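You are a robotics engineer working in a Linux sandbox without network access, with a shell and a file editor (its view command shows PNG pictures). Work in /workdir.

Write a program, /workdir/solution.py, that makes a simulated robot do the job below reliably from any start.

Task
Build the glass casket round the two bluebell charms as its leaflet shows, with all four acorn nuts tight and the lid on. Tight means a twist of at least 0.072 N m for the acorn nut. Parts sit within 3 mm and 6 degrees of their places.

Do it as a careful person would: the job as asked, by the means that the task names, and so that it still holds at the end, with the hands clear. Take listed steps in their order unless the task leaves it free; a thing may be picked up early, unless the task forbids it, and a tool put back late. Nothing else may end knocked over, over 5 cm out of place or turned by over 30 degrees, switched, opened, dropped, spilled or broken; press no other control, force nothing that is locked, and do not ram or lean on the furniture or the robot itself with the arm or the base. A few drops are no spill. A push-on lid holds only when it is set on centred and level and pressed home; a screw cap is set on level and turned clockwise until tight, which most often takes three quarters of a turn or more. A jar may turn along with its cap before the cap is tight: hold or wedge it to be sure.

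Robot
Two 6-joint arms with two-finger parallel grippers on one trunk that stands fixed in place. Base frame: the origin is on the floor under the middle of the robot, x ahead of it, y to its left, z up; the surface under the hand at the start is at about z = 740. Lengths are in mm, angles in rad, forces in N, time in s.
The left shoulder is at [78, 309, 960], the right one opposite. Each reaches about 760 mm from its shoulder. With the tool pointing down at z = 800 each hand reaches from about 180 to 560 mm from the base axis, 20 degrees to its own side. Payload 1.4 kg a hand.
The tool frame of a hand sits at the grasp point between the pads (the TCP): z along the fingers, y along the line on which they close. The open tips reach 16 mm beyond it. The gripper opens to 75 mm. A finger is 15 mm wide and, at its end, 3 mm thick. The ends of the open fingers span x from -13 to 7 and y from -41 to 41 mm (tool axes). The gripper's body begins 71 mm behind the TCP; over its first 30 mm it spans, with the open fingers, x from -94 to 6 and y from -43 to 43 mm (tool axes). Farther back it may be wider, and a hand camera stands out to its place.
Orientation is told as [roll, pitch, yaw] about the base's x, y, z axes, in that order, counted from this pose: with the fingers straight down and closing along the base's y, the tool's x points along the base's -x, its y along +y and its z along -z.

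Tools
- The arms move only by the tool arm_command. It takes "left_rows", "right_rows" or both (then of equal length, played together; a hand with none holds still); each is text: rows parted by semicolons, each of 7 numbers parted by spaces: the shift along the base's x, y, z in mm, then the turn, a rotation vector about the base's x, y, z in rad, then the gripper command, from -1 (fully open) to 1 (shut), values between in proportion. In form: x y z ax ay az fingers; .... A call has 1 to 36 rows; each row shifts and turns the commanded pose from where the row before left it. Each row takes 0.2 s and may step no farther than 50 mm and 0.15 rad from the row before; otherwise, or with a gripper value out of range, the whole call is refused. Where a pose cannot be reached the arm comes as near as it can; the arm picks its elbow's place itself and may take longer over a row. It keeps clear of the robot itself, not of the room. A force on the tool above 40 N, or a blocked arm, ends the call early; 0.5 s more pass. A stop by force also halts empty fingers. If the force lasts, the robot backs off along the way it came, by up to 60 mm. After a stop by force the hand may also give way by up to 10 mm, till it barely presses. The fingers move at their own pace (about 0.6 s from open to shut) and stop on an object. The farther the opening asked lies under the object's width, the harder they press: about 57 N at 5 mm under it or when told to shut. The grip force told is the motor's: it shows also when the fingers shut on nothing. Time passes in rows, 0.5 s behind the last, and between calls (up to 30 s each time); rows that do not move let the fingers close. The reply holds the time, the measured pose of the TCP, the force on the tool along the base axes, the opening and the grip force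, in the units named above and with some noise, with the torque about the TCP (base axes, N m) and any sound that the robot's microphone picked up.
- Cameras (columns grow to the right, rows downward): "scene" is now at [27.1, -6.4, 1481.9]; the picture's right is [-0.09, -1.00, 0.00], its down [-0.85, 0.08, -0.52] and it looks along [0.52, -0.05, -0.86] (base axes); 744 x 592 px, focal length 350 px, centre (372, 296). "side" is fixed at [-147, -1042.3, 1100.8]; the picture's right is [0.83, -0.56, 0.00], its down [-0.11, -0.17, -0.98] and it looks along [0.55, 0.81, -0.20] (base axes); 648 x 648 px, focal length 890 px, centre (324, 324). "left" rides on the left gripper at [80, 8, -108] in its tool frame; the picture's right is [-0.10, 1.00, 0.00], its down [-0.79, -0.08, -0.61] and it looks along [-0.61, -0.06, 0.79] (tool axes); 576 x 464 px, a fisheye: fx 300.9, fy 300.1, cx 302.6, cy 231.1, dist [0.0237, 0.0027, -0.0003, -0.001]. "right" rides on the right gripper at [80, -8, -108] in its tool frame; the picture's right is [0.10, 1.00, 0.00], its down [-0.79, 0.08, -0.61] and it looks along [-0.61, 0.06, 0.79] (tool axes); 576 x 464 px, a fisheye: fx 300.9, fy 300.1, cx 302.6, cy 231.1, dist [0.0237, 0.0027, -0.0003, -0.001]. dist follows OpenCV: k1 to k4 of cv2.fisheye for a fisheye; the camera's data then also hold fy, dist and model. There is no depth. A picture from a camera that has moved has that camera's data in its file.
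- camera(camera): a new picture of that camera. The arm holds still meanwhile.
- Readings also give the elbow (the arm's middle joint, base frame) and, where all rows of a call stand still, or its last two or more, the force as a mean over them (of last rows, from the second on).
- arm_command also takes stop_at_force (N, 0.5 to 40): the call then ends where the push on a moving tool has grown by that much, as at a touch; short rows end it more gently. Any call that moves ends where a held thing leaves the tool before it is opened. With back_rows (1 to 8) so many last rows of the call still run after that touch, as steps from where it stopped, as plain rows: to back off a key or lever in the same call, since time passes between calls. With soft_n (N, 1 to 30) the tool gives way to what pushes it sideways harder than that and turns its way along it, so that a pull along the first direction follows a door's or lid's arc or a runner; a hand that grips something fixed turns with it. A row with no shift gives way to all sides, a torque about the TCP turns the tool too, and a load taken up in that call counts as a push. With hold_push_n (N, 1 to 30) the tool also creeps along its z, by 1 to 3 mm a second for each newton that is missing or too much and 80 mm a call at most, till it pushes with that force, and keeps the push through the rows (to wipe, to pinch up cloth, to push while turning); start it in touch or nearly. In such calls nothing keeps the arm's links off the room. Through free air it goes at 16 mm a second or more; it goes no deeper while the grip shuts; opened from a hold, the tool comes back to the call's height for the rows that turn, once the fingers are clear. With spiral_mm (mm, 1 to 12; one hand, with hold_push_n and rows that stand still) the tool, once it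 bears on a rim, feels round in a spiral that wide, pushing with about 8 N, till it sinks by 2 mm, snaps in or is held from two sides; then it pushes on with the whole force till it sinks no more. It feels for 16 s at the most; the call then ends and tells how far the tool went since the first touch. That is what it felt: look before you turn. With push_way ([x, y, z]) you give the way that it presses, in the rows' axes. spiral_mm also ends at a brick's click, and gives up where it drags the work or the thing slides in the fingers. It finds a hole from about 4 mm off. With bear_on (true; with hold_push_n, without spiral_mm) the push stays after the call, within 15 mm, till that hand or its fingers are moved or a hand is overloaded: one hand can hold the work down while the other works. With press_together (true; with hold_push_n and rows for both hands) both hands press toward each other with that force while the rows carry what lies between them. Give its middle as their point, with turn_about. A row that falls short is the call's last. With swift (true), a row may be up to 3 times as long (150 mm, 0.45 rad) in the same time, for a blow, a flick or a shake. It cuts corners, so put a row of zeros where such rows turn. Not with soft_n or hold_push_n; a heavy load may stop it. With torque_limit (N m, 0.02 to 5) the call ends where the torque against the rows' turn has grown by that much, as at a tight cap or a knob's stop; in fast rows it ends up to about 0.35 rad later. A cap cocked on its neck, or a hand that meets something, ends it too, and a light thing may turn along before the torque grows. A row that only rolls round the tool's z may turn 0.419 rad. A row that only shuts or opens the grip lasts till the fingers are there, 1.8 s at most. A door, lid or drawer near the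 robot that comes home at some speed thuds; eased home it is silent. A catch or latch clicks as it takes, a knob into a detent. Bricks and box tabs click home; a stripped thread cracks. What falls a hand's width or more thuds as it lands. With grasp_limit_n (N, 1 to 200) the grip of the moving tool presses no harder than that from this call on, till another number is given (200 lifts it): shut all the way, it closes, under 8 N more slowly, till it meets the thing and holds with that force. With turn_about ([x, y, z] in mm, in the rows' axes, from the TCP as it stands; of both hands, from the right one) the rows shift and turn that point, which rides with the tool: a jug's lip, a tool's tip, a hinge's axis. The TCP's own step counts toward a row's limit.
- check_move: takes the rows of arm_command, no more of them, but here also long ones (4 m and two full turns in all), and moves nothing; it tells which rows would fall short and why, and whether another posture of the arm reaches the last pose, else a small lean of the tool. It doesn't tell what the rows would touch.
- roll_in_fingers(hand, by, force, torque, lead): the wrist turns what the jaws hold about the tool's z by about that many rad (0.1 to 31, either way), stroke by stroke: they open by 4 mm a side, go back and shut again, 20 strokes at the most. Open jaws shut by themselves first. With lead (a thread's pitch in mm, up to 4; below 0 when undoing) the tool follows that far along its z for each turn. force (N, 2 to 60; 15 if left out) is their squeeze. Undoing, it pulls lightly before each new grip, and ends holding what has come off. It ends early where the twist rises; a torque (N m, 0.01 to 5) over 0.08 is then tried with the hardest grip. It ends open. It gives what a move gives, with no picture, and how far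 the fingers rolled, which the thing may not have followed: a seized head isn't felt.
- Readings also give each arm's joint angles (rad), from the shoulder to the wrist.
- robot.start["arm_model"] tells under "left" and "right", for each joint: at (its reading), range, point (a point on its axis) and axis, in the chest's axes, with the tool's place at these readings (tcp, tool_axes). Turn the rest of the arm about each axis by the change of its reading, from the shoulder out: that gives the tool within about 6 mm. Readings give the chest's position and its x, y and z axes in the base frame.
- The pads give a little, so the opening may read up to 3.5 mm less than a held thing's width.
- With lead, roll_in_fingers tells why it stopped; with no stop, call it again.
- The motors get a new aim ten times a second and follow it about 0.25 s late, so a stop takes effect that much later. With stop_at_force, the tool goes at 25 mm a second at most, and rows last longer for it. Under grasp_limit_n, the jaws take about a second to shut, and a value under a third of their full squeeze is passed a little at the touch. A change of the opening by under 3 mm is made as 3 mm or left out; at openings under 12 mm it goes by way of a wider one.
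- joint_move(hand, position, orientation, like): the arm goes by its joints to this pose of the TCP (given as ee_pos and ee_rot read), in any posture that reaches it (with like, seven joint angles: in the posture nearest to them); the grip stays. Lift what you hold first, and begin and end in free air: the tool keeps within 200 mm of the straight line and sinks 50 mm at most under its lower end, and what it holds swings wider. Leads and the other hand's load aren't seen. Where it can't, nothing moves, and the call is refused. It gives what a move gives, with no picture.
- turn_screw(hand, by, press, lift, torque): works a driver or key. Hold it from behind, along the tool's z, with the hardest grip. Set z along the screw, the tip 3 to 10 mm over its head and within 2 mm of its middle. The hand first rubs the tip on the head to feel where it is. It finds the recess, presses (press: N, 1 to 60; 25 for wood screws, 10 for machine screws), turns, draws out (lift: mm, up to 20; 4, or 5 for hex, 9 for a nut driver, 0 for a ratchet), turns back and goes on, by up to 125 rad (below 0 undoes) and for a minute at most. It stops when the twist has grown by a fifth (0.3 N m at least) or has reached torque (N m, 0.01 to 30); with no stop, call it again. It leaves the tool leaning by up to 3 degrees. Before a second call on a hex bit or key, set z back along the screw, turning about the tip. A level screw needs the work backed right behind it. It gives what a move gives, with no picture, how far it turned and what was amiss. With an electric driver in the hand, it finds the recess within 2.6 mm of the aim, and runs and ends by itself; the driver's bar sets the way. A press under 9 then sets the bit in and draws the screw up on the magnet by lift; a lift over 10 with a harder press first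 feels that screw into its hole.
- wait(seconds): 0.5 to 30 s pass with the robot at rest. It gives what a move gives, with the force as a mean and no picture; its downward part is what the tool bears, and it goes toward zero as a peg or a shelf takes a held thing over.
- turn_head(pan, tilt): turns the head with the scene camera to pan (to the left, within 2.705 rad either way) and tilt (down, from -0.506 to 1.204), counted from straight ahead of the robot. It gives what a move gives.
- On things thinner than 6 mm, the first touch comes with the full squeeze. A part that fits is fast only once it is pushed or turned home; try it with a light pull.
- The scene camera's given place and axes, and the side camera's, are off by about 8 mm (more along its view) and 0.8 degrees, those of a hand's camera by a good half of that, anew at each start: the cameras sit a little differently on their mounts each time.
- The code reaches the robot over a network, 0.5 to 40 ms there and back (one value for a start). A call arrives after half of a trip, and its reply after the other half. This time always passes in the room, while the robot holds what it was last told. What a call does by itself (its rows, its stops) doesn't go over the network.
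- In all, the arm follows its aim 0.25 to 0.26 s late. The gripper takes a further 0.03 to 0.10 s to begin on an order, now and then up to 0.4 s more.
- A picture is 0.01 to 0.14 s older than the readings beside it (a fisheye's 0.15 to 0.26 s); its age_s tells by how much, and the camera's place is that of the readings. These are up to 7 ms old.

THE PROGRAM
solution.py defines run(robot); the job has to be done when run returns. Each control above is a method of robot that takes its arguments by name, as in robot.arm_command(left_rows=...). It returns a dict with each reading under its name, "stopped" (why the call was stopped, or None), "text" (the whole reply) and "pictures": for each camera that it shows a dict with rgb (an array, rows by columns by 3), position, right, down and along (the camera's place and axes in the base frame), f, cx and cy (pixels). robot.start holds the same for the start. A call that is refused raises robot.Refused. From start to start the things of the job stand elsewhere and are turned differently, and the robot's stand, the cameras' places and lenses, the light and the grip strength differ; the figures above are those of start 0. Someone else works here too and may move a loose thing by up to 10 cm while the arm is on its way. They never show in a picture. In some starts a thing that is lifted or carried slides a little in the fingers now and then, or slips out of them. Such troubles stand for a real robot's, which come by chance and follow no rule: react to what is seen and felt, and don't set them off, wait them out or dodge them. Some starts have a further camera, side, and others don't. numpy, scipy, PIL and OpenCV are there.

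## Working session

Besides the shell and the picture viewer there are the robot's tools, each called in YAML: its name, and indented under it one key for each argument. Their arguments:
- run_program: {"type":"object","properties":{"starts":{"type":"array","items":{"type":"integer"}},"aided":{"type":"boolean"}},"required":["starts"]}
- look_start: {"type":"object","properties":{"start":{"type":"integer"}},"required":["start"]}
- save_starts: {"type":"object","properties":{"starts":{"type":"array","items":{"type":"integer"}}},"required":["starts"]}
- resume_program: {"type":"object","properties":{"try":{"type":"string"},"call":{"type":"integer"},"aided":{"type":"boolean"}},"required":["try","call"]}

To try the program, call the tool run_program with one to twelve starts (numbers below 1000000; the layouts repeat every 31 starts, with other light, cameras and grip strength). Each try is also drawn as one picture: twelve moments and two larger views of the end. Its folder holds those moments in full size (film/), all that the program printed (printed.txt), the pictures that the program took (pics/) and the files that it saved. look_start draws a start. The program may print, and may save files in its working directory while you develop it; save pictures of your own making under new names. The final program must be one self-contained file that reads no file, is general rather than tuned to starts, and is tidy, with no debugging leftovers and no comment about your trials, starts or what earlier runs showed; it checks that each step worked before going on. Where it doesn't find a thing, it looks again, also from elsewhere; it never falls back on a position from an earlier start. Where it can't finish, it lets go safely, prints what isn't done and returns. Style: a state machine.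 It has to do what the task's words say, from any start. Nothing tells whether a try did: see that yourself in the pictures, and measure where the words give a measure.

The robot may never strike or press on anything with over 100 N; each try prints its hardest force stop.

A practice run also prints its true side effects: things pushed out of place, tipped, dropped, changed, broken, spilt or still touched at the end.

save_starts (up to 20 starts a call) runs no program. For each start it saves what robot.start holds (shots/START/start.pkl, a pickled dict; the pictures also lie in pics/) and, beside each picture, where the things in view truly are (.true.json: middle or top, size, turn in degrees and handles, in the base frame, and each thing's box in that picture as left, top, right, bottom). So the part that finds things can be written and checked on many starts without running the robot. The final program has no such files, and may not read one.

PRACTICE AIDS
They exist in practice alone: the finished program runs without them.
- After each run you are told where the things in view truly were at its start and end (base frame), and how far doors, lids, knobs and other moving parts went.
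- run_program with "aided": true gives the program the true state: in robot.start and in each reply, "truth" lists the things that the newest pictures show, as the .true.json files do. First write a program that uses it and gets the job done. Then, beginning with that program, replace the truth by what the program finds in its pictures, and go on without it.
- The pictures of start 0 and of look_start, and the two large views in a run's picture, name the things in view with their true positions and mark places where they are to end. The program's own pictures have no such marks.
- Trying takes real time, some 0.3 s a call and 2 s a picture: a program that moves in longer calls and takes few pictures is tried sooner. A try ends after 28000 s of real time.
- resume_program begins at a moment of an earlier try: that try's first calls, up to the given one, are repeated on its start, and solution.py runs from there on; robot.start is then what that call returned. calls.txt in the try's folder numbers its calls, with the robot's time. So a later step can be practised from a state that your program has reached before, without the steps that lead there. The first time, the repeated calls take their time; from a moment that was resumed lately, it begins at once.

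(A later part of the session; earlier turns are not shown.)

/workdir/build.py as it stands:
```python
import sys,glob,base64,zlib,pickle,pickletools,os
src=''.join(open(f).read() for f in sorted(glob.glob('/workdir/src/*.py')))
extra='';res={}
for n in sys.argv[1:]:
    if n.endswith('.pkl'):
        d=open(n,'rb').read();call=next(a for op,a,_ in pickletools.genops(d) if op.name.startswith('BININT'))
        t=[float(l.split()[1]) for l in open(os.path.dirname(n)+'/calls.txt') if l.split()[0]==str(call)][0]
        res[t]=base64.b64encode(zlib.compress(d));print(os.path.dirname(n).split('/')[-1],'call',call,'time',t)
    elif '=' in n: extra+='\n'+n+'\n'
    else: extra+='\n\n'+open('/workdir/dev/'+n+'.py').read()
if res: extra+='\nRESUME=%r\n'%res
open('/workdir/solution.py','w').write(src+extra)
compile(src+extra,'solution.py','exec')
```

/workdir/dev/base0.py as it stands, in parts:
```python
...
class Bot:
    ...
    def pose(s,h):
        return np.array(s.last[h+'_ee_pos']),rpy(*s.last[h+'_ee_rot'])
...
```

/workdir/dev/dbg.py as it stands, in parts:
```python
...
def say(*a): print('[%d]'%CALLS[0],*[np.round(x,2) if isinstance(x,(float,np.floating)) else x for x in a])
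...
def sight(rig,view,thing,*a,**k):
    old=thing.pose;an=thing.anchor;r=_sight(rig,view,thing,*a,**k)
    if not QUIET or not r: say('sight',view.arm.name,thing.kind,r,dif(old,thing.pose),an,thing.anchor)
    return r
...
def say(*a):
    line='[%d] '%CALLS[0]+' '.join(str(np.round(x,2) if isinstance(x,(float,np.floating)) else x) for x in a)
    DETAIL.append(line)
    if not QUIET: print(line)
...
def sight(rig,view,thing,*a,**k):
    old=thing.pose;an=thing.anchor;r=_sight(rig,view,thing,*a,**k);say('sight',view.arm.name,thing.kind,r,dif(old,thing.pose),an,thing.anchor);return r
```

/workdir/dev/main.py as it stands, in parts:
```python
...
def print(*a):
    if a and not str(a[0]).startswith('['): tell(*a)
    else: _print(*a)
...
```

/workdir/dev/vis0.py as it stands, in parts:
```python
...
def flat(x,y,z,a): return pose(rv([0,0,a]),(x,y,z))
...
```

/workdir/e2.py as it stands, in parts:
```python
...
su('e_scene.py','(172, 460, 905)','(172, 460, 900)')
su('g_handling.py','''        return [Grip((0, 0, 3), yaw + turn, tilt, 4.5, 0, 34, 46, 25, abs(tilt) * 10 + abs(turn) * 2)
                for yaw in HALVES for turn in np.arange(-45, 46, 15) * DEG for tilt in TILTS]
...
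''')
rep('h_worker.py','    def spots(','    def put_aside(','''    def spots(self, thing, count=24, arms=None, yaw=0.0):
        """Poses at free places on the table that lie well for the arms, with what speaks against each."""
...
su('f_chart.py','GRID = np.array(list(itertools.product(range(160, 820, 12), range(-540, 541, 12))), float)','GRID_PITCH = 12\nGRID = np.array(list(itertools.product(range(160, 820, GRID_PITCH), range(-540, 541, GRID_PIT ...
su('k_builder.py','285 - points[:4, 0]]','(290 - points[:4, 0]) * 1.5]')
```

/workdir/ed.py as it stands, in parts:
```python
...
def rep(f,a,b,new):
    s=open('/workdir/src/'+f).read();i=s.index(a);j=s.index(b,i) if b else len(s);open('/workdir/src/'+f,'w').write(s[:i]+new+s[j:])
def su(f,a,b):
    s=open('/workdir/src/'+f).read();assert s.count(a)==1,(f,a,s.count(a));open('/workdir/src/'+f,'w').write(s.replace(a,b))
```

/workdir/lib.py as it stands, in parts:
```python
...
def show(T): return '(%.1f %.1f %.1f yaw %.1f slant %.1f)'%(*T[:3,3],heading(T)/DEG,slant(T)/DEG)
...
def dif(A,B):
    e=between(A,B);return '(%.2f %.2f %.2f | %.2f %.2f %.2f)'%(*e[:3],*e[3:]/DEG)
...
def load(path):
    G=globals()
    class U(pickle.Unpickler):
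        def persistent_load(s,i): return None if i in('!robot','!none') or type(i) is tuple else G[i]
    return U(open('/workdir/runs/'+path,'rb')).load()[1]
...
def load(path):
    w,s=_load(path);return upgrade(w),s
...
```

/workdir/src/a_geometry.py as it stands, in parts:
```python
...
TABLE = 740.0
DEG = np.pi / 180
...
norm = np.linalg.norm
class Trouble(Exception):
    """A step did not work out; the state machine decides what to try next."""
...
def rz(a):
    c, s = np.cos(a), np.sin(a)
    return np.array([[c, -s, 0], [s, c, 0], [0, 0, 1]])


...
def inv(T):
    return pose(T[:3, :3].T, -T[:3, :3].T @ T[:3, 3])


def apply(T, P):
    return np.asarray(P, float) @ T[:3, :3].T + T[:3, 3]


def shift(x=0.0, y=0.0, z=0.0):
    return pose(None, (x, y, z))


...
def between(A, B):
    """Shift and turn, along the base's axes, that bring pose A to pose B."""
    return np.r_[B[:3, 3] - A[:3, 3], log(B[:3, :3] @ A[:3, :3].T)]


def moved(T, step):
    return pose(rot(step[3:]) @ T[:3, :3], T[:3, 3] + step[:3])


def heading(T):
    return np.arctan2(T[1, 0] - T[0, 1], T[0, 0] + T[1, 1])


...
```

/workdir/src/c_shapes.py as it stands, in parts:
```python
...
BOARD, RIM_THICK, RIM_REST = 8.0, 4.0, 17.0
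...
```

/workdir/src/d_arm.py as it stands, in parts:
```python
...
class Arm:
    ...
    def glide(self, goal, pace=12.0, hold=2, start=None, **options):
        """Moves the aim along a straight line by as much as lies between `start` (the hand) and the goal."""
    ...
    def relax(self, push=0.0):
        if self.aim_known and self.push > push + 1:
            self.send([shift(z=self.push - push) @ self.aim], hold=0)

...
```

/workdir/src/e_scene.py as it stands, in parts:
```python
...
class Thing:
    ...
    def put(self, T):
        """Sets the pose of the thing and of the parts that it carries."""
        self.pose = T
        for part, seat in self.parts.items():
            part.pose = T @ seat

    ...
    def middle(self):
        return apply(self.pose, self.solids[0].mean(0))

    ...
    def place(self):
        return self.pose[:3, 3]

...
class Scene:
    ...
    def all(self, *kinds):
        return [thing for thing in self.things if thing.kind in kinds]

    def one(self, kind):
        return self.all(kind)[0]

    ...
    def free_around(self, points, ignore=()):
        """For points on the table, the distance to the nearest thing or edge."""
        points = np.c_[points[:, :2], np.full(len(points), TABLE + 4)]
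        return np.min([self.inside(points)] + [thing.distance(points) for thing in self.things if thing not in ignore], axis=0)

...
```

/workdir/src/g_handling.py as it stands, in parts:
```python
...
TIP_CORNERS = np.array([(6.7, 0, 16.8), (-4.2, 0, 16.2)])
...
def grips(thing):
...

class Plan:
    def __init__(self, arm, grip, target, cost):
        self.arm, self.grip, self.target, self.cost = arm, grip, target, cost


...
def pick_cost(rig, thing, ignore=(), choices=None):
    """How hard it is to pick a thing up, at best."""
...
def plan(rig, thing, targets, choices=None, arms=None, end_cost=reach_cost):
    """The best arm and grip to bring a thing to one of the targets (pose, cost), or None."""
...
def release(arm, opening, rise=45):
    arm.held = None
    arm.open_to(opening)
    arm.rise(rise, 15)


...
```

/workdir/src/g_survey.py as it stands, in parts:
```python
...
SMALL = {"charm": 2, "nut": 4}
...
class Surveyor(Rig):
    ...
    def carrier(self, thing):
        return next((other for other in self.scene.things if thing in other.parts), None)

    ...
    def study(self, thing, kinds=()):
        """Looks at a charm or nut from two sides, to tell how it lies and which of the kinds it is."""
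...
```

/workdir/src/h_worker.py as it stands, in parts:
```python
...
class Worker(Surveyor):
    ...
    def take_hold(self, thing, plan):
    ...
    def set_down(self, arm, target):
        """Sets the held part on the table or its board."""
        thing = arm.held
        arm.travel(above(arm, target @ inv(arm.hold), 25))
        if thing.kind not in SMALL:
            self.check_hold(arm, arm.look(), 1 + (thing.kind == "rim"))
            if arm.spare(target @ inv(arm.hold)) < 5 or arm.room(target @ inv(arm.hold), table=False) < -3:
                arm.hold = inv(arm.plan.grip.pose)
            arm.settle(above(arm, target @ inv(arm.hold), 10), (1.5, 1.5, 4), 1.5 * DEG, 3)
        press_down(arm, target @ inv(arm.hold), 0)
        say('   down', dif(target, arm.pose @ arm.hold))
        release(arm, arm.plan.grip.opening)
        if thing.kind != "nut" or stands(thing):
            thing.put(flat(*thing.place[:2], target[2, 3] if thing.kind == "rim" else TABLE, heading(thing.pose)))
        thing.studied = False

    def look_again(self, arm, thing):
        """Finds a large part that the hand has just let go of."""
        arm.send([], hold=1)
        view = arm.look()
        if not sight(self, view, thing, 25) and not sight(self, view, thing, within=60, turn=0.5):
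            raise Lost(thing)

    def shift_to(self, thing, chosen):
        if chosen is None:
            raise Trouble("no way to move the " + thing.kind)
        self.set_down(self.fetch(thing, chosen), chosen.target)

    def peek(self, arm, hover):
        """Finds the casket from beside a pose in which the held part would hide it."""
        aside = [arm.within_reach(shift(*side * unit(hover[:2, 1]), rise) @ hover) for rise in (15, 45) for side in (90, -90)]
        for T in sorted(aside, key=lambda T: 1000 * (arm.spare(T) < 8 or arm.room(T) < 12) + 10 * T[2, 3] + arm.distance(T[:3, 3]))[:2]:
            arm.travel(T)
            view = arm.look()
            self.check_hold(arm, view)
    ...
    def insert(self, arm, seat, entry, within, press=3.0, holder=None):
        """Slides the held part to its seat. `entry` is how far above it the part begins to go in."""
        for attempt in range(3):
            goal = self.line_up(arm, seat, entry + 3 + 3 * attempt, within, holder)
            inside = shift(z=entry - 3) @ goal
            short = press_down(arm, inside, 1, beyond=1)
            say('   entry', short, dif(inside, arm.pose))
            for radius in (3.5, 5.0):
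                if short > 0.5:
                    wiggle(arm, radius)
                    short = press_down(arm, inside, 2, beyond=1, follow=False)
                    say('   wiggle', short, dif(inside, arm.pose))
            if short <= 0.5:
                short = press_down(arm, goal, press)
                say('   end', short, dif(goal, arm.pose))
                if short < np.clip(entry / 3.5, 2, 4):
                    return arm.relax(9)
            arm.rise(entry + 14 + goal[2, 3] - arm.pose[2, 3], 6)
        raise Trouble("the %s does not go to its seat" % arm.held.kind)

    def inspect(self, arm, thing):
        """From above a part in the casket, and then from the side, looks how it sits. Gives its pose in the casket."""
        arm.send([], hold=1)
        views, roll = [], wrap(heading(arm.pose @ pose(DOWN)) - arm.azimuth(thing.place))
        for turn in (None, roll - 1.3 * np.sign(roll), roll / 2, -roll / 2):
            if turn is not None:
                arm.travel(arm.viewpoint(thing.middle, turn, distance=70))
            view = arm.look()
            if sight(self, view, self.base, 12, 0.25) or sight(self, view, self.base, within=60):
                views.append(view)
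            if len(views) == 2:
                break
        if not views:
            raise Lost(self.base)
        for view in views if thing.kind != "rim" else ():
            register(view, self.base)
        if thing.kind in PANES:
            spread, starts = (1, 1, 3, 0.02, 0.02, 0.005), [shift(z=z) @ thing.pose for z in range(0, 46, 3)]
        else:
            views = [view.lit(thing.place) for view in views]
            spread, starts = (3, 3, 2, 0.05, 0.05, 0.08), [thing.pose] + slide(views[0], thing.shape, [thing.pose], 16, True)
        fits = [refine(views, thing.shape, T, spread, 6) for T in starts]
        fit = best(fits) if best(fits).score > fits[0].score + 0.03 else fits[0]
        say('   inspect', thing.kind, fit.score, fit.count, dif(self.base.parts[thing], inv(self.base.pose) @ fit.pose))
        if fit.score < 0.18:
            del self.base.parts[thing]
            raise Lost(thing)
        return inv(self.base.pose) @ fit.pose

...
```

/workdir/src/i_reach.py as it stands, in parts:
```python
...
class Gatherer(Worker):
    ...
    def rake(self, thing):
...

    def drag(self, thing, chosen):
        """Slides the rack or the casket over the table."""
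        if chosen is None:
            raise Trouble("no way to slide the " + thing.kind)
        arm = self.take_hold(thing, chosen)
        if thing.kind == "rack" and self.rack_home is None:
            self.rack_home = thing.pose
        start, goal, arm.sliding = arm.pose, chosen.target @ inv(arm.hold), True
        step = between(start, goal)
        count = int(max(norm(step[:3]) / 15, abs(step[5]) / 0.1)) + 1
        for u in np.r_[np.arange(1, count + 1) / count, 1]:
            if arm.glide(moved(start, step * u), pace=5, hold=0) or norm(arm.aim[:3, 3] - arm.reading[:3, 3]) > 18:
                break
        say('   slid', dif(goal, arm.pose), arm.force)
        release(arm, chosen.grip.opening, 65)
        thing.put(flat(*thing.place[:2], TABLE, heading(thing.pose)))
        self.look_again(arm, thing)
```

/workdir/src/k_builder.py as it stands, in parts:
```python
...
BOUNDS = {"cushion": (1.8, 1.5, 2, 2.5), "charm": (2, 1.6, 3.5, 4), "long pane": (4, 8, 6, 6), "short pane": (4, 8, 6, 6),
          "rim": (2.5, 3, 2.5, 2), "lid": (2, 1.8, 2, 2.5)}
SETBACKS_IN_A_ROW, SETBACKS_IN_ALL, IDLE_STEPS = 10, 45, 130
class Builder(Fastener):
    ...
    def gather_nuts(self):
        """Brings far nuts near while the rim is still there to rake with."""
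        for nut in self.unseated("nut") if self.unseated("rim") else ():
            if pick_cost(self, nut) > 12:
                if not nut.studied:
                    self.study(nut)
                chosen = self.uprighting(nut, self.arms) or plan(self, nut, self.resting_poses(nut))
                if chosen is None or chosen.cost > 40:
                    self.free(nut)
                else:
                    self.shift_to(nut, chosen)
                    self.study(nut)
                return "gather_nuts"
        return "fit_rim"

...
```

```bash
cd /workdir && sed -n 118,300p src/e_scene.py
```

```text
        return np.array([cv2.pointPolygonTest(self.outline, (float(p[0]), float(p[1])), True) for p in points])

    def free_around(self, points, ignore=()):
        """For points on the table, the distance to the nearest thing or edge."""
        points = np.c_[points[:, :2], np.full(len(points), TABLE + 4)]
        return np.min([self.inside(points)] + [thing.distance(points) for thing in self.things if thing not in ignore], axis=0)

    def clearance(self, points, ignore=(), table=True):
        """The least distance of the points from the things and the table."""
        least = min(points[:, 2].min() - TABLE, 40) if table else 40
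        for thing in self.things:
            if thing in ignore:
                continue
            corners = thing.corners()
            near = points[((points > corners.min(0) - least) & (points < corners.max(0) + least)).all(1)]
            if len(near):
                least = min(least, thing.distance(near).min())
            if least <= 0:
                break
        return least


# ---------------------------------------------------------------- moving among the things

SPARE = 18.0


class Hand(Arm):
    """An arm that knows the scene and what it holds."""

    def __init__(self, rig, name):
        super().__init__(rig, name)
        self.scene, self.held, self.hold, self.least_gap = rig.scene, None, None, 0.0
        self.parked = self.busy = False

    def send(self, aims, hold=2, **options):
        stopped = super().send(aims, hold, **options)
        if self.held is not None:
            self.held.put(self.pose @ self.hold)
            thing, slipped = self.held, "left the tool" in (stopped or "")
            if slipped:
                super().send([], hold=4)
            if self.gap < self.least_gap:
                self.held = None
                thing.put(flat(*thing.place[:2], TABLE, heading(thing.pose)))
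                raise Lost(thing, "slipped out of the fingers")
            if slipped:
                raise Lost(thing, "has shifted in the fingers")
        return stopped

    def points(self, gap=None):
        points = hand_points(self.gap if gap is None else gap)
        return points if self.held is None else np.vstack([points, apply(self.hold, self.held.skin())])

    def room(self, T, gap=None, ignore=(), table=True):
        return self.scene.clearance(placed(self.side, T, self.points(gap)), (*ignore, self.held), table)

    def way_room(self, poses):
        """The least clearance, from the things and the other arm, on the way that `swing` takes through the poses."""
        points, least, other = self.points(), 40, self.rig.other(self)
        neighbour = None if other.parked else cKDTree(limb(other.side, other.pose))
        joints = [inverse(self.side, T)[0] for T in poses]
        for q0, q1 in zip(joints, joints[1:]):
            for u in np.linspace(0, 1, int(abs(q1 - q0).max() / 0.04) + 3):
                T = forward(self.side, q0 + (q1 - q0) * u)
                least = min(least, self.scene.clearance(placed(self.side, T, points), [self.held]))
                if neighbour is not None:
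                    least = min(least, neighbour.query(limb(self.side, T))[0].min() - 18)
                if least < 0:
                    return least
        return least

    def within_reach(self, T, spare=SPARE):
        """The pose, drawn toward the shoulder and with the fingers swung outward as far as it has to be."""
        inward = -np.r_[unit(T[:2, 3] - shoulder(self.side)[:2]), 0]
        for _ in range(60):
            q, reach = self.solve(T)
            if reach < spare:
                T = shift(*3 * inward) @ T
            elif 1000 * (JOINT_HIGH[3] - 0.06 - q[3] + self.errors[3]) < spare:
                T = moved(T, np.r_[inward, np.cross(UP, inward) * DEG])
            else:
                break
        return T

    def raised(self, T, level, inward):
        rise = max(level - apply(T, self.points())[:, 2].min(), 0)
        back = unit(shoulder(self.side)[:2] - T[:2, 3]) * np.clip(self.distance(T[:3, 3]) - 280, 0, inward)
        return self.within_reach(shift(*back, rise) @ T) if rise or inward else T

    def travel(self, goal):
        """Goes to a pose, over the things where the direct way is not clear."""
        other = self.rig.other(self)
        if not other.parked and not other.busy:
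            other.park()
        self.parked = False
        self._route(goal)

    def ways_to(self, goal):
        """Ways to a pose, from low to high, each with the clearance that it lacks."""
        start = self.pose
        if norm(between(start, goal)[:3]) < 60 and self.way_room([start, goal]) >= min(20, self.room(start), self.room(goal)) - 1.5:
            yield 0, [goal]
        for level, inward in [(level, 0) for level in range(750, 961, 30)] + [(870, 80), (930, 80), (900, 160)]:
            aloft = [self.raised(T, level, inward) for T in (start, goal)]
            lack = max(20 - self.way_room(aloft), *(min(20, self.room(T)) - 1.5 - self.way_room([T, high])
                                                    for T, high in zip((start, goal), aloft)))
            yield lack + 100 * (min(self.spare(T) for T in aloft) < -30), aloft + [goal]

    def way_to(self, goal):
        alone, tight = self.rig.other(self).parked, []
        for lack, way in self.ways_to(goal):
            if lack > 0:
                tight.insert(0, (lack, way))
            elif alone or not self.barred(way):
                return way
        tight.sort(key=lambda entry: entry[0])
        for lack, way in tight:
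            if lack < tight[0][0] + 5 and (alone or not self.barred(way)):
                return way
        raise Trouble("the %s arm finds no way past the other one" % self.name)

    def _route(self, goal):
        for _ in range(2):
            way = self.way_to(goal)
            if not self.aim_known and self.room(self.pose) < 12 and len(way) > 1:
                self.glide(way[0], pace=20, hold=0)
            if self.room(self.pose) >= 12:
                self.regain_aim()
            stopped = self.swing([T for T in way if T is goal or norm(between(self.pose, T)) > 3], pace=36 if self.held is None else 24)
            if stopped:
                raise Trouble("the %s arm was stopped: %s" % (self.name, stopped))
            miss = between(self.pose, goal)
            if norm(miss[:3]) < 25 and norm(miss[3:]) < 8 * DEG:
                return
            say('   SHORT', dif(self.pose, goal), self.rig.reply['text'][:300])
        raise Trouble("the %s hand does not get to its place" % self.name)

    @property
    def home(self):
        return hand_pose((200, 500 * self.side, 1000), 0.95 * self.side)

    def park(self):
        """Takes the hand out of the way; the other one first, where that bars its way."""
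        other = self.rig.other(self)
        try:
            self._route(self.home)
        except Trouble:
            if other.parked or other.held is not None:
                raise
            other._route(other.home)
            other.parked = True
            self._route(self.home)
        self.parked = True

    def viewpoint(self, target, turn=0.0, tilt=0.0, lean=0.0, distance=90.0, aside=(15, 0)):
        """A clear pose within reach, near the one asked for, from which the camera sees the target."""
        for more_tilt, more_distance in sorted(itertools.product(np.arange(0, 0.9, 0.1), range(0, 160, 15)),
                                               key=lambda more: more[0] * 150 + more[1]):
            for less_turn in (1, 0.7, 0.4, 0):
                T = hand_pose((0, 0, 0), self.azimuth(target) + turn * less_turn, tilt + more_tilt, lean)
                T[:3, 3] = target - T[:3, :3] @ (*aside, distance + more_distance)
                if self.spare(T) > SPARE and self.distance(T[:3, 3]) > 170 and self.room(T) > 20:
                    return T
        raise Trouble("the %s hand finds no place to look from" % self.name)

    def overlook(self, target, turn):
        """A clear pose from which the camera looks down on a small thing, steeply and from near by. With its cost."""
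        choices = []
        for pitch, roll, ahead, distance in itertools.product(
                np.arange(-0.3, 1.1, 0.1), np.sign(turn) * np.arange(0.4, 2, 0.3), (-30, 0, 40, 80), (55, 75, 100, 140, 190)):
            R = rz(self.azimuth(target)) @ ry(-pitch) @ rz(roll) @ DOWN
            T = pose(R, target - R @ (ahead, 0, distance))
            line = target - apply(T, self.mount[:3, 3])
            slope = np.arccos(-unit(line)[2])
            cost = norm(line) + 150 * abs(slope - 0.45) + 20 * abs(roll - turn) + 30 * abs(pitch) + 0.2 * abs(ahead)
            choices.append((cost + 100 * (ahead < 0 and distance < 140), T))
        return next(((cost, T) for cost, T in sorted(choices, key=lambda choice: choice[0])
                     if self.spare(T) > SPARE and self.distance(T[:3, 3]) > 150 and self.room(T, 75) > 20), (np.inf, None))
```

```bash
cd /workdir && export OMP_NUM_THREADS=1 && cat > e1.py <<'EOF'
from ed import *
su('g_handling.py','''class Plan:
''','''def edge_grips(nut):
    """Shallow grips on a nut that lies against a board, with one fingertip on that board."""
    choices = [copy.copy(grip) for grip in grips(nut)]
    for grip in choices:
        grip.pose = inv(nut.pose) @ shift(z=BOARD) @ nut.pose @ grip.pose
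    return choices


class Plan:
''')
su('i_reach.py','''        thing.studied = False
        if thing.kind not in SMALL or self.carrier(self.scene.one("rim")) is not None:
            raise Trouble("the %s cannot be reached" % thing.kind)
        self.rake(thing)
''','''        thing.studied = False
        shoving = self.plan_shove(thing) if thing.kind == "nut" else None
        if shoving is not None:
            self.haul(thing, shoving)
            self.study(thing)
        elif thing.kind in SMALL and self.carrier(self.scene.one("rim")) is None:
            self.rake(thing)
        else:
            raise Trouble("the %s cannot be reached" % thing.kind)

    def plan_shove(self, nut):
        """A plan that slides a nut away from what it lies against, or None."""
        now, targets = self.scene.free_around(nut.middle[None], [nut])[0], []
        for length, angle in itertools.product((10, 20, 35), np.arange(12) * np.pi / 6):
            step = length * rz(angle)[:, 0]
            room = self.scene.free_around(nut.middle + np.outer((0.3, 0.6, 1), step), [nut])
            if 0 < now < 14 and room.min() > now and room[-1] > now + 4:
                targets.append((shift(*step) @ nut.pose, length / 10 + max(20 - room[-1], 0)))
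        return plan(self, nut, targets, edge_grips(nut)) if targets else None
''')
rep('i_reach.py','    def drag(self, thing, chosen):','        self.look_again(arm, thing)','''    def haul(self, thing, chosen):
        """Takes hold of a thing, slides it over the table and lets go."""
        arm = self.take_hold(thing, chosen)
        if thing.kind == "rack" and self.rack_home is None:
            self.rack_home = thing.pose
        arm.relax(3)
        start, arm.sliding = arm.pose, True
        step = between(start, chosen.target @ inv(thing.pose) @ start)
        count = int(max(norm(step[:3]) / 15, abs(step[5]) / 0.1)) + 1
        for u in np.r_[np.arange(1, count + 1) / count, 1]:
            if arm.glide(moved(start, step * u), pace=5, hold=0) or norm(arm.aim[:3, 3] - arm.reading[:3, 3]) > 18:
                break
        say('   slid', dif(moved(start, step), arm.pose), arm.force)
        release(arm, chosen.grip.opening, 65)

    def drag(self, thing, chosen):
        """Slides the rack or the casket, and finds it again."""
        if chosen is None:
            raise Trouble("no way to slide the " + thing.kind)
        self.haul(thing, chosen)
        thing.put(flat(*thing.place[:2], TABLE, heading(thing.pose)))
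''')
su('h_worker.py','inside = shift(z=entry - 3) @ goal','inside = shift(z=entry - (3 if entry < 20 else 6.5)) @ goal')
su('h_worker.py','''            if sight(self, view, self.base, 12, 0.25) or sight(self, view, self.base, within=60):
                views.append(view)''','''            # The rim hides too much of the base for that to be found.
            if thing.kind == "rim" or sight(self, view, self.base, 12, 0.25) or sight(self, view, self.base, within=60):
                views.append(view)''')
su('k_builder.py','"rim": (2.5, 3, 2.5, 2)','"rim": (6, 3, 2.5, 5)')
su('k_builder.py','if chosen is None or chosen.cost > 40:','if chosen is None or chosen.cost > 40 + 30 * self.recent_setbacks:')
EOF
cat ed.py; python3 e1.py; tail -32 src/i_reach.py; cat > t6.py <<'EOF'
from lib import *
w,s=load('046_start148/ck_0627_recover.pkl')
nut=w.scene.all('nut')[-1]
print(pick_cost(w,nut),w.scene.free_around(nut.middle[None],[nut]))
t=time.time();c=w.plan_shove(nut);print(time.time()-t,c.cost,c.arm.name,c.grip.tilt/DEG,c.grip.opening,dif(nut.pose,c.target),show(nut.pose@c.grip.pose),apply(nut.pose@c.grip.pose,TIP_CORNERS),nut.middle,c.grip.feels)
nut.put(c.target);print(pick_cost(w,nut))
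EOF
python3 t6.py
```

```text
import re
def rep(f,a,b,new):
    s=open('/workdir/src/'+f).read();i=s.index(a);j=s.index(b,i) if b else len(s);open('/workdir/src/'+f,'w').write(s[:i]+new+s[j:])
def su(f,a,b):
    s=open('/workdir/src/'+f).read();assert s.count(a)==1,(f,a,s.count(a));open('/workdir/src/'+f,'w').write(s.replace(a,b))
            chosen = plan(self, rack, [(T, self.slide_cost(rack, T) + k) for k, T in enumerate(targets)],
                          [grip for lean in (8, -8) for grip in rail_grips(lean * DEG)])
        return chosen

    def plan_rack_home(self):
        rack = self.scene.one("rack")
        step = between(self.rack_home, rack.pose)
        targets = [moved(self.rack_home, step * (*[min(left / norm(step[:3]), 1)] * 3, 0, 0, 0)) for left in (0, 12, 24, 34)]
        return plan(self, rack, [(T, 2 * k + min(self.slide_cost(rack, T), 50)) for k, T in enumerate(targets)], rail_grips())

    def haul(self, thing, chosen):
        """Takes hold of a thing, slides it over the table and lets go."""
        arm = self.take_hold(thing, chosen)
        if thing.kind == "rack" and self.rack_home is None:
            self.rack_home = thing.pose
        arm.relax(3)
        start, arm.sliding = arm.pose, True
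        step = between(start, chosen.target @ inv(thing.pose) @ start)
        count = int(max(norm(step[:3]) / 15, abs(step[5]) / 0.1)) + 1
        for u in np.r_[np.arange(1, count + 1) / count, 1]:
            if arm.glide(moved(start, step * u), pace=5, hold=0) or norm(arm.aim[:3, 3] - arm.reading[:3, 3]) > 18:
                break
        say('   slid', dif(moved(start, step), arm.pose), arm.force)
        release(arm, chosen.grip.opening, 65)

    def drag(self, thing, chosen):
        """Slides the rack or the casket, and finds it again."""
        if chosen is None:
            raise Trouble("no way to slide the " + thing.kind)
        self.haul(thing, chosen)
        thing.put(flat(*thing.place[:2], TABLE, heading(thing.pose)))
        self.look_again(arm, thing)
inf [10.29]
0.16066431999206543 3.555951467638988 right 29.999999999999996 26.8 (0.00 -10.00 0.00 | 0.00 0.00 0.00) (604.5 -292.9 765.9 yaw 18.1 slant 150.0) [[ 606.93 -292.13  748.  ]
 [ 615.62 -289.29  753.97]] [ 609.54 -291.27  746.45] True
6.437671347249614
```

```bash
cd /workdir && export OMP_NUM_THREADS=1 && cat > e1.py <<'EOF'
from ed import *
su('i_reach.py','''        start, arm.sliding = arm.pose, True
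        step = between(start, chosen.target @ inv(thing.pose) @ start)
''','''        start, arm.sliding = arm.pose, True
        step = between(start, chosen.target @ inv(arm.hold))
''')
su('i_reach.py','itertools.product((10, 20, 35), np','itertools.product((12, 22, 35), np')
su('i_reach.py','max(20 - room[-1], 0)))','max(24 - room[-1], 0)))')
EOF
python3 e1.py; python3 build.py dbg runs/046_start148/ck_0621_gather_nuts.pkl QUIET=False MAXSET=3 'STOP_AT="fit_nuts"' main
```

```text
046_start148 call 621 time 934.8
```

resume_program:
  try: "046_start148"
  call: 621
  aided: true

```text
start 148: the program ran to its end; ended at 1050 s after 71 calls; force stops 0; side effects: none; picture: runs/047_start148/film.png
truly, at the start (base frame, mm): casket base middle [584.0, 105.0, 773.0], turned -81.0 degrees; velvet cushion middle [373.0, 43.0, 746.0], turned -100.0 degrees; bluebell charm middle [351.0, -119.0, 746.0], turned -39.0 degrees; bluebell charm middle [607.0, -238.0, 754.0], turned 92.0 degrees; long pane middle [555.0, 309.0, 771.0], turned -72.0 degrees; short pane middle [509.0, 294.0, 771.0], turned -72.0 degrees; long pane middle [464.0, 278.0, 771.0], turned -72.0 degrees; short pane middle [418.0, 263.0, 771.0], turned -72.0 degrees; casket rim middle [557.0, -114.0, 759.0], turned -98.0 degrees; casket lid middle [438.0, -99.0, 753.0], turned -90.0 degrees; acorn nut middle [606.0, -291.0, 746.0], turned -73.0 degrees; acorn nut middle [387.0, -325.0, 747.0], turned -111.0 degrees; acorn nut middle [496.0, 54.0, 747.0], turned -16.0 degrees; acorn nut middle [327.0, -51.0, 747.0], turned 121.0 degrees; rim board middle [557.0, -114.0, 748.0], turned -98.0 degrees; fluted bead middle [460.0, -345.0, 752.0], turned 0.0 degrees
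truly, at the end (base frame, mm): casket base middle [371.0, 8.0, 773.0], turned -90.0 degrees; velvet cushion middle [371.0, 9.0, 758.0], turned -91.0 degrees; bluebell charm middle [363.0, 34.0, 767.0], turned 89.0 degrees; bluebell charm middle [363.0, -18.0, 767.0], turned 90.0 degrees; long pane middle [409.0, 9.0, 775.0], turned 90.0 degrees; short pane middle [371.0, -49.0, 775.0], turned 0.0 degrees; long pane middle [334.0, 8.0, 775.0], turned -90.0 degrees; short pane middle [371.0, 65.0, 775.0], turned 0.0 degrees; casket rim middle [371.0, 9.0, 800.0], turned -90.0 degrees; casket lid middle [365.0, -408.0, 753.0], turned -98.0 degrees; acorn nut middle [637.0, -308.0, 746.0], turned -73.0 degrees; acorn nut middle [387.0, -325.0, 747.0], turned -111.0 degrees; acorn nut middle [496.0, 54.0, 747.0], turned -16.0 degrees; acorn nut middle [414.0, -144.0, 746.0], turned -90.0 degrees; rim board middle [557.0, -114.0, 748.0], turned -98.0 degrees; pane board middle [486.0, 286.0, 750.0], turned -72.0 degrees
[621] STATE gather_nuts 0 934.8
[624]    study r nut 1.31 (616.9 -288.9 746.4 yaw -162.4 slant 90.0) [ 613. -290.]
[627]    study r nut 1.3 (616.2 -289.3 746.4 yaw -162.3 slant 90.0) [ 610. -291.]
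[627] take nut right tilt 35 cost 6.44 (616.2 -289.3 746.4 yaw -162.3 slant 90.0) -> (646.6 -306.8 746.4 yaw -162.3 slant 90.0)
[629]    confirm nut 0.72 [-0.49  0.35 -0.46]
[629]    refit nut 1.19 (-1.11 0.70 0.00 | -0.00 0.00 3.08)
[634]    touch 0.91 (1.67 0.13 0.91 | -0.09 -0.58 0.13)
[640]    slid (0.52 0.12 1.23 | 0.18 -0.08 0.09) [-0.3  0.9  0.6]
[644]    study r nut 1.22 (647.1 -306.3 746.4 yaw -162.1 slant 90.0) [ 642. -308.]
[646]    study r nut 1.25 (646.5 -306.7 746.5 yaw -164.2 slant 90.0) [ 640. -308.]
[646] CHECKPOINT 0646_gather_nuts
[646] STATE gather_nuts 43 990.7
[646] CHECKPOINT 0646_fit_rim
[646] STATE fit_rim 44 990.7
[646] take rim right tilt 15 cost 2.92 (556.6 -112.7 757.0 yaw -98.0 slant 0.0) -> (372.3 8.9 798.1 yaw -89.8 slant 0.0)
[648]    fit rim 0.57 195 (1.83 -1.08 0.72 | 0.06 -0.10 0.10)
[648] sight right rim True (1.79 -1.02 0.45 | 0.00 0.00 0.12) None 20
[660]    hold rim 0.64 156 (0.57 -0.13 0.09 | 0.24 0.07 0.18) 0.64 156 (0.00 0.01 -0.01 | 0.00 -0.01 -0.00)
[660]    fit base 0.45 358 (-0.22 0.10 -0.31 | 0.11 0.07 -0.04)
[660] sight right base True (-0.21 -0.03 -0.14 | 0.00 0.00 -0.05) 19 19
[662]    hold rim 0.62 156 (0.00 0.01 -0.01 | -0.12 0.00 -0.01) 0.62 156 (0.01 0.01 -0.02 | 0.01 -0.01 -0.00)
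[662]    fit base 0.39 272 (-0.59 -0.24 -0.11 | -0.10 0.15 0.05)
[662] sight right base True (-0.44 -0.17 -0.03 | 0.00 0.00 0.04) 19 19
[662]    miss [  3.41   0.47 -16.39] [ 0.72 -0.39 -0.07]
[673]    hold rim 0.63 156 (0.01 0.02 -0.00 | -0.02 -0.01 0.03) 0.63 156 (0.01 0.01 -0.01 | 0.01 0.01 0.01)
[673]    fit base 0.36 216 (0.24 0.12 -0.24 | -0.05 0.00 -0.02)
[673] sight right base True (0.21 0.10 -0.09 | 0.00 0.00 -0.03) 19 19
[673]    miss [-0.08 -0.57 -1.99] [ 0.01  0.11 -0.04]
[679]    entry -1.8 (-0.30 -0.28 -1.80 | 0.22 -0.43 0.09)
[685]    end -0.11 (0.16 0.19 -0.11 | 0.22 -0.43 0.07)
[692]    inspect rim 0.6 368 (0.39 0.08 -0.40 | -0.47 -0.09 -0.05)
[692] CHECKPOINT 0692_fit_nuts
[692] END fit_nuts setbacks 0 tight 0 seated 8
[692] real time 116.98
```

```bash
cd /workdir && cat src/c_shapes.py && cat lint.py
```

```text
# ---------------------------------------------------------------- the parts (origin: middle of the underside)

CORNERS = np.array([(1, 1), (-1, 1), (-1, -1), (1, -1)])
STUDS = CORNERS * (57.0, 37.0)
FLOOR, POST_TOP, STUD_TOP = 11.6, 58.0, 67.0
BOARD, RIM_THICK, RIM_REST = 8.0, 4.0, 17.0
PANE_HEIGHT, PANE_PITCH = 45.5, 48.0
RECESS, RECESS_FLOOR, BAIL = 26.2, 10.0, np.array([30.3, 0, 4.5])
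LEAFLET_LEAN = 0.6
NUT_PROFILE = ((0, 5.6), (0.6, 6.2), (7.8, 6.2), (10.2, 5.3), (12.5, 4.5), (14.8, 3.05), (17.1, 0.3))


def base_shape(upright_edges=(0, 1, 2, 5, 6, 7, 10, 11)):
    shape = Shape()
    shape.box((-64.75, -44.8, 7.8), (64.75, 44.8, FLOOR))
    for z in (7.8, FLOOR):
        shape.rectangle(64.75, 44.8, z, (20, 14))
    o, s, d = 6, 1.9, 2.6
    section = np.array([(o, o), (-o, o), (-o, s), (-d, s), (-d, -s), (-o, -s),
                        (-o, -o), (-s, -o), (-s, -d), (s, -d), (s, -o), (o, -o)])
    for sign, stud in zip(CORNERS, STUDS):
        outline = stud + section * sign
        shape.loop(outline, POST_TOP, (5, 2, 1, 1, 1, 2, 2, 1, 1, 1, 2, 5), 1.2)
        for i in upright_edges:
            shape.line([*outline[i], FLOOR], [*outline[i], POST_TOP], 9, 3)
        for a, b in (((-d, -d), (o, o)), ((-o, s), (o, o)), ((s, -o), (o, o)), ((-o, -o), (-s, -s))):
            shape.box([*(stud + sign * a), FLOOR], [*(stud + sign * b), POST_TOP])
        shape.rod([*stud, POST_TOP + 2], [*stud, STUD_TOP - 2], 2, 4)
        shape.box([*(stud - 1.3), POST_TOP], [*(stud + 1.3), STUD_TOP])
    for sign in (1, -1):
        shape.rod((-35, sign * 30.8, 12.7), (35, sign * 30.8, 12.7), 0.85, 14)
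        shape.rod((sign * 50.7, -17, 12.7), (sign * 50.7, 17, 12.7), 0.85, 8)
    return shape


def rim_shape():
    shape = Shape()
    for z in (0.5, RIM_THICK):
        shape.rectangle(63.85, 43.9, z, (20, 14))
        shape.rectangle(51.1, 31.05, z, (16, 10))
    for sign in (1, -1):
        shape.box((-63.85, sign * 31.05, 0.5), (63.85, sign * 43.9, RIM_THICK))
        shape.box((sign * 51.1, -43.9, 0.5), (sign * 63.85, 43.9, RIM_THICK))
    for stud in STUDS:
        shape.circle([*stud, RIM_THICK], 2.4, 8)
    return shape


def lid_shape():
    shape, x, y, c = Shape(), 56, 36, 11
    outline = [(c - x, -y), (x - c, -y), (x, c - y), (x, y - c), (x - c, y), (c - x, y), (-x, y - c), (-x, c - y)]
    shape.loop(outline, 10, (18, 3, 10, 3), 1.5)
    shape.rectangle(46, 26, 10, (16, 10))
    for sign in (1, -1):
        shape.box((c - x, sign * 26, 6), (x - c, sign * y, 10))
        shape.box((sign * 46, c - y, 6), (sign * x, y - c, 10))
    shape.box((-4.5, -4.5, 14), (4.5, 4.5, 26))
    shape.rod((0, 0, 20), (0, 0, 24.5), 7, 5)
    return shape


def cushion_shape():
    shape = Shape()
    shape.rectangle(49, 29, 12, (18, 10))
    shape.rectangle(48.4, 28.4, 0.3, (18, 10))
    shape.box((-49, -29, 7), (49, 29, 12))
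    shape.box((-48.4, -28.4, 0.3), (48.4, 28.4, 8))
    for sign in (1, -1):
        shape.circle((sign * RECESS, 0, 12), 18.4, 24)
    return shape


def disc_shape():
    shape = Convex(turned(((0, 16.4), (0.6, 17), (7.35, 17), (7.75, 16.6))))
    shape.circle((0, 0, 7.75), 14.7, 24)
    return shape


def nut_shape():
    shape = Convex(turned(NUT_PROFILE))
    shape.box((-6, -6, -1), (6, 6, 17))
    return shape


def add_bail(shape):
    """A charm's bail points along x."""
    shape.circle((BAIL[0], 0, BAIL[2]), 4.9, 12, 2.3)
    shape.rod((19, 0, BAIL[2]), (25, 0, BAIL[2]), 2, 4)
    shape.box((-12, -12, 0), (16.5, 12, 7.5))
    return shape


def add_pane(shape, half, y=0.0, z=0.0, covered=0.0):
    top, frame = z + PANE_HEIGHT, 3.3
    for s in (1, -1):
        face = y + 1.5 * s
        shape.line((-half, face, top), (half, face, top), 12, 3)
        shape.line((-half, face, top - frame), (half, face, top - frame), 12, 4)
        for end in (half, -half, half - frame, frame - half):
            shape.line((end, face, z + covered), (end, face, top), 7, 4)
        shape.box((s * half, y - 1.5, z), (s * (half - frame), y + 1.5, top))
    shape.box((-half, y - 1.5, top - frame), (half, y + 1.5, top))


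def rack_shape(halves=(34, 54, 34, 54)):
    shape = Shape()
    shape.rectangle(64.7, 94.6, BOARD, (16, 22))
    for k, half in enumerate(halves):
        y = (k - 1.5) * PANE_PITCH
        if half:
            add_pane(shape, half, y, BOARD, 2)
        for s in (1, -1):
            for side, z in ((2.27, 19.6), (7.9, 19.6), (7.9, BOARD)):
                shape.line((-28.5, y + s * side, z), (28.5, y + s * side, z), 8, 2)
            shape.box((-28.5, y + s * 2.27, BOARD), (28.5, y + s * 7.9, 19.6))
    return shape


# ---------------------------------------------------------------- the gripper (tool frame)

FINGER_INNER = np.array([(5.78, 0.19, 15.71), (-4.23, 0.2, 15.88), (-16.82, 0.22, 2.19), (-49.52, 2.44, -33.7)])
FINGER_OUTER = np.array([(6.71, 2.53, 16.95), (6.77, 7.67, -11.6), (6.85, 15.44, -30.44),
                         (6.67, 23.58, -49.58), (3.13, 26.12, -64.26)])
CAMERA_AXES = np.array([[-0.0975, -0.7874, -0.6087], [0.9952, -0.0771, -0.0596], [0, -0.6116, 0.7912]])


def nominal_mount(side):
    mirror = np.diag([1, side, 1]) @ CAMERA_AXES @ np.diag([side, 1, 1])
    return pose(rot(log(mirror)), (80, 8 * side, -108))


def open_gripper_shape(side):
    shape = Shape()
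    for s in (1, -1):
        inner, outer = ((edge + (0, 37.5, 0)) * (1, s * side, 1) for edge in (FINGER_INNER, FINGER_OUTER))
        for i, count in enumerate((4, 10) if s > 0 else (4, 10, 8)):
            shape.line(inner[i], inner[i + 1], count, 2)
        for i, count in enumerate((12, 8, 8, 4) if s > 0 else (12, 8, 8)):
            shape.line(outer[i], outer[i + 1], count, 2)
    shape.line((7.35, 10 * side, -63.8), (7.35, 26 * side, -63.8), 8, 0)
    shape.line((-0.22, -16 * side, -70.31), (-0.22, 0, -70.31), 8, 0)
    return shape


def gripper_solids(gap):
    """Convex pieces that cover the gripper as its own camera sees it."""
    tip = np.vstack([FINGER_INNER[:3], FINGER_OUTER[:2], (6.8, 0.5, -11.6), (-28, 1, -11.6)])
    root = np.vstack([FINGER_OUTER[1:], tip[-2:], FINGER_INNER[3], (6.8, 3, -72), (-94, 3, -66), (6.8, 26, -72)])
    fingers = [(piece + (0, gap / 2, 0)) * (1, s, 1) for s in (1, -1) for piece in (tip, root)]
    return fingers + [box_corners((-60, -43, -110), (8, 43, -63))]


def gripper_points():
    """Points on one finger (shut, at y > 0) and on the rest of the hand, for keeping clear of things."""
    finger = []
    for z in (16, 13, 10, 6, 2, -3, -8, -14, -20, -27, -34, -42, -50, -58, -66):
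        rear = np.interp(-z, (-16, -2, 34, 50, 62), (-4.5, -17, -50, -72, -94))
        thick = np.interp(-z, (-16, 12, 30, 50, 64), (2.8, 7.7, 15.4, 23.6, 26))
        xs = np.linspace(rear, 6.8, int((6.8 - rear) / 6) + 2)
        finger += [(x, y, z) for x in xs for y in (0.2, thick)]
        finger += [(x, y, z) for x in (rear, 6.8) for y in np.arange(5, thick - 2, 6)]
    body = list(itertools.product(np.linspace(-94, 7, 9), np.linspace(-43, 43, 8), (-71,)))
    body += itertools.product((-94, -44, 7), (-43, 0, 43), (-86, -101))
    body += [(-44 + 33 * np.cos(a), 33 * np.sin(a), z) for a in np.arange(8) * np.pi / 4 for z in (-130, -170, -210)]
    camera = box_corners((-14, -14, -24), (14, 14, 2)) @ CAMERA_AXES.T + (80, 0, -108)
    camera = np.vstack([camera + (0, y, 0) for y in (-8, 8)])
    return np.array(finger), np.vstack([body, camera])


FINGER_POINTS, BODY_POINTS = gripper_points()
BULK_POINTS = np.vstack([BODY_POINTS, FINGER_POINTS[FINGER_POINTS[:, 2] < -30]])


WRIST_POINTS = np.array(list(itertools.product((60, 100), (-30, 30), (-30, 45))) + list(itertools.product((-40, 40), (-40, 40), (45, 110))))


def placed(side, T, points):
    """Points of the hand at pose T, and those of the wrist's motors behind it."""
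    wrist = apply(T, WRIST_TO_TCP)
    across = unit(np.cross(UP, wrist - shoulder(side)))
    outward = unit(np.cross(T[:3, 2], across))
    return np.vstack([apply(T, points), wrist + WRIST_POINTS @ (outward, across, np.cross(outward, across))])


def limb(side, T):
    """Points on the hand at pose T, on the wrist and on the forearm."""
    _, joints, axes = chain(side, inverse(side, T)[0])
    ring = [32 * (np.cos(a) * axes[2] + np.sin(a) * unit(np.cross(axes[2], joints[3] - joints[2]))) for a in np.arange(8) * np.pi / 4]
    forearm = np.linspace(joints[2], joints[3], 8)[:, None] + ring
    return np.vstack([placed(side, T, BULK_POINTS), forearm.reshape(-1, 3)])


def hand_points(gap):
    finger = FINGER_POINTS + (0, gap / 2, 0)
    return np.vstack([finger, finger * (1, -1, 1), BODY_POINTS])
import ast,builtins,glob,symtable,re
src=''.join(open(f).read() for f in sorted(glob.glob('/workdir/src/*.py')))
top=symtable.symtable(src,'s','exec');G={s.get_name() for s in top.get_symbols() if s.is_assigned() or s.is_imported() or s.is_namespace()}|set(dir(builtins))|{'say','dif','show'}
def walk(t):
    for s in t.get_symbols():
        if s.is_global() and s.is_referenced() and s.get_name() not in G: print('undefined',s.get_name(),'in',t.get_name())
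        if t.get_type()=='function' and s.is_local() and not s.is_referenced() and not s.is_parameter() and s.get_name()!='_' and not any(c.lookup(s.get_name()).is_free() for c in t.get_children() if s.get_name() in c.get_identifiers()): print('unused',s.get_name(),'in',t.get_name())
    for c in t.get_children(): walk(c)
walk(top)
tree=ast.parse(src);attrs={n.attr for n in ast.walk(tree) if isinstance(n,ast.Attribute) and isinstance(n.ctx,ast.Store)}|{n.name for n in ast.walk(tree) if isinstance(n,ast.FunctionDef)}|{t.id for c in ast.walk(tree) if isinstance(c,ast.ClassDef) for a in c.body if isinstance(a,ast.Assign) for t in a.targets}
print({n.attr for n in ast.walk(tree) if isinstance(n,ast.Attribute) and isinstance(n.value,ast.Name) and n.value.id in('self','arm','thing','rig','nut','helper','view','grip','fit','chosen','plan') and n.attr not in attrs})
for n in G-set(dir(builtins))|{n.name for n in ast.walk(tree) if isinstance(n,ast.FunctionDef)}:
    if len(re.findall(r'\b'+n+r'\b',src))==1: print('unreferenced',n)
```

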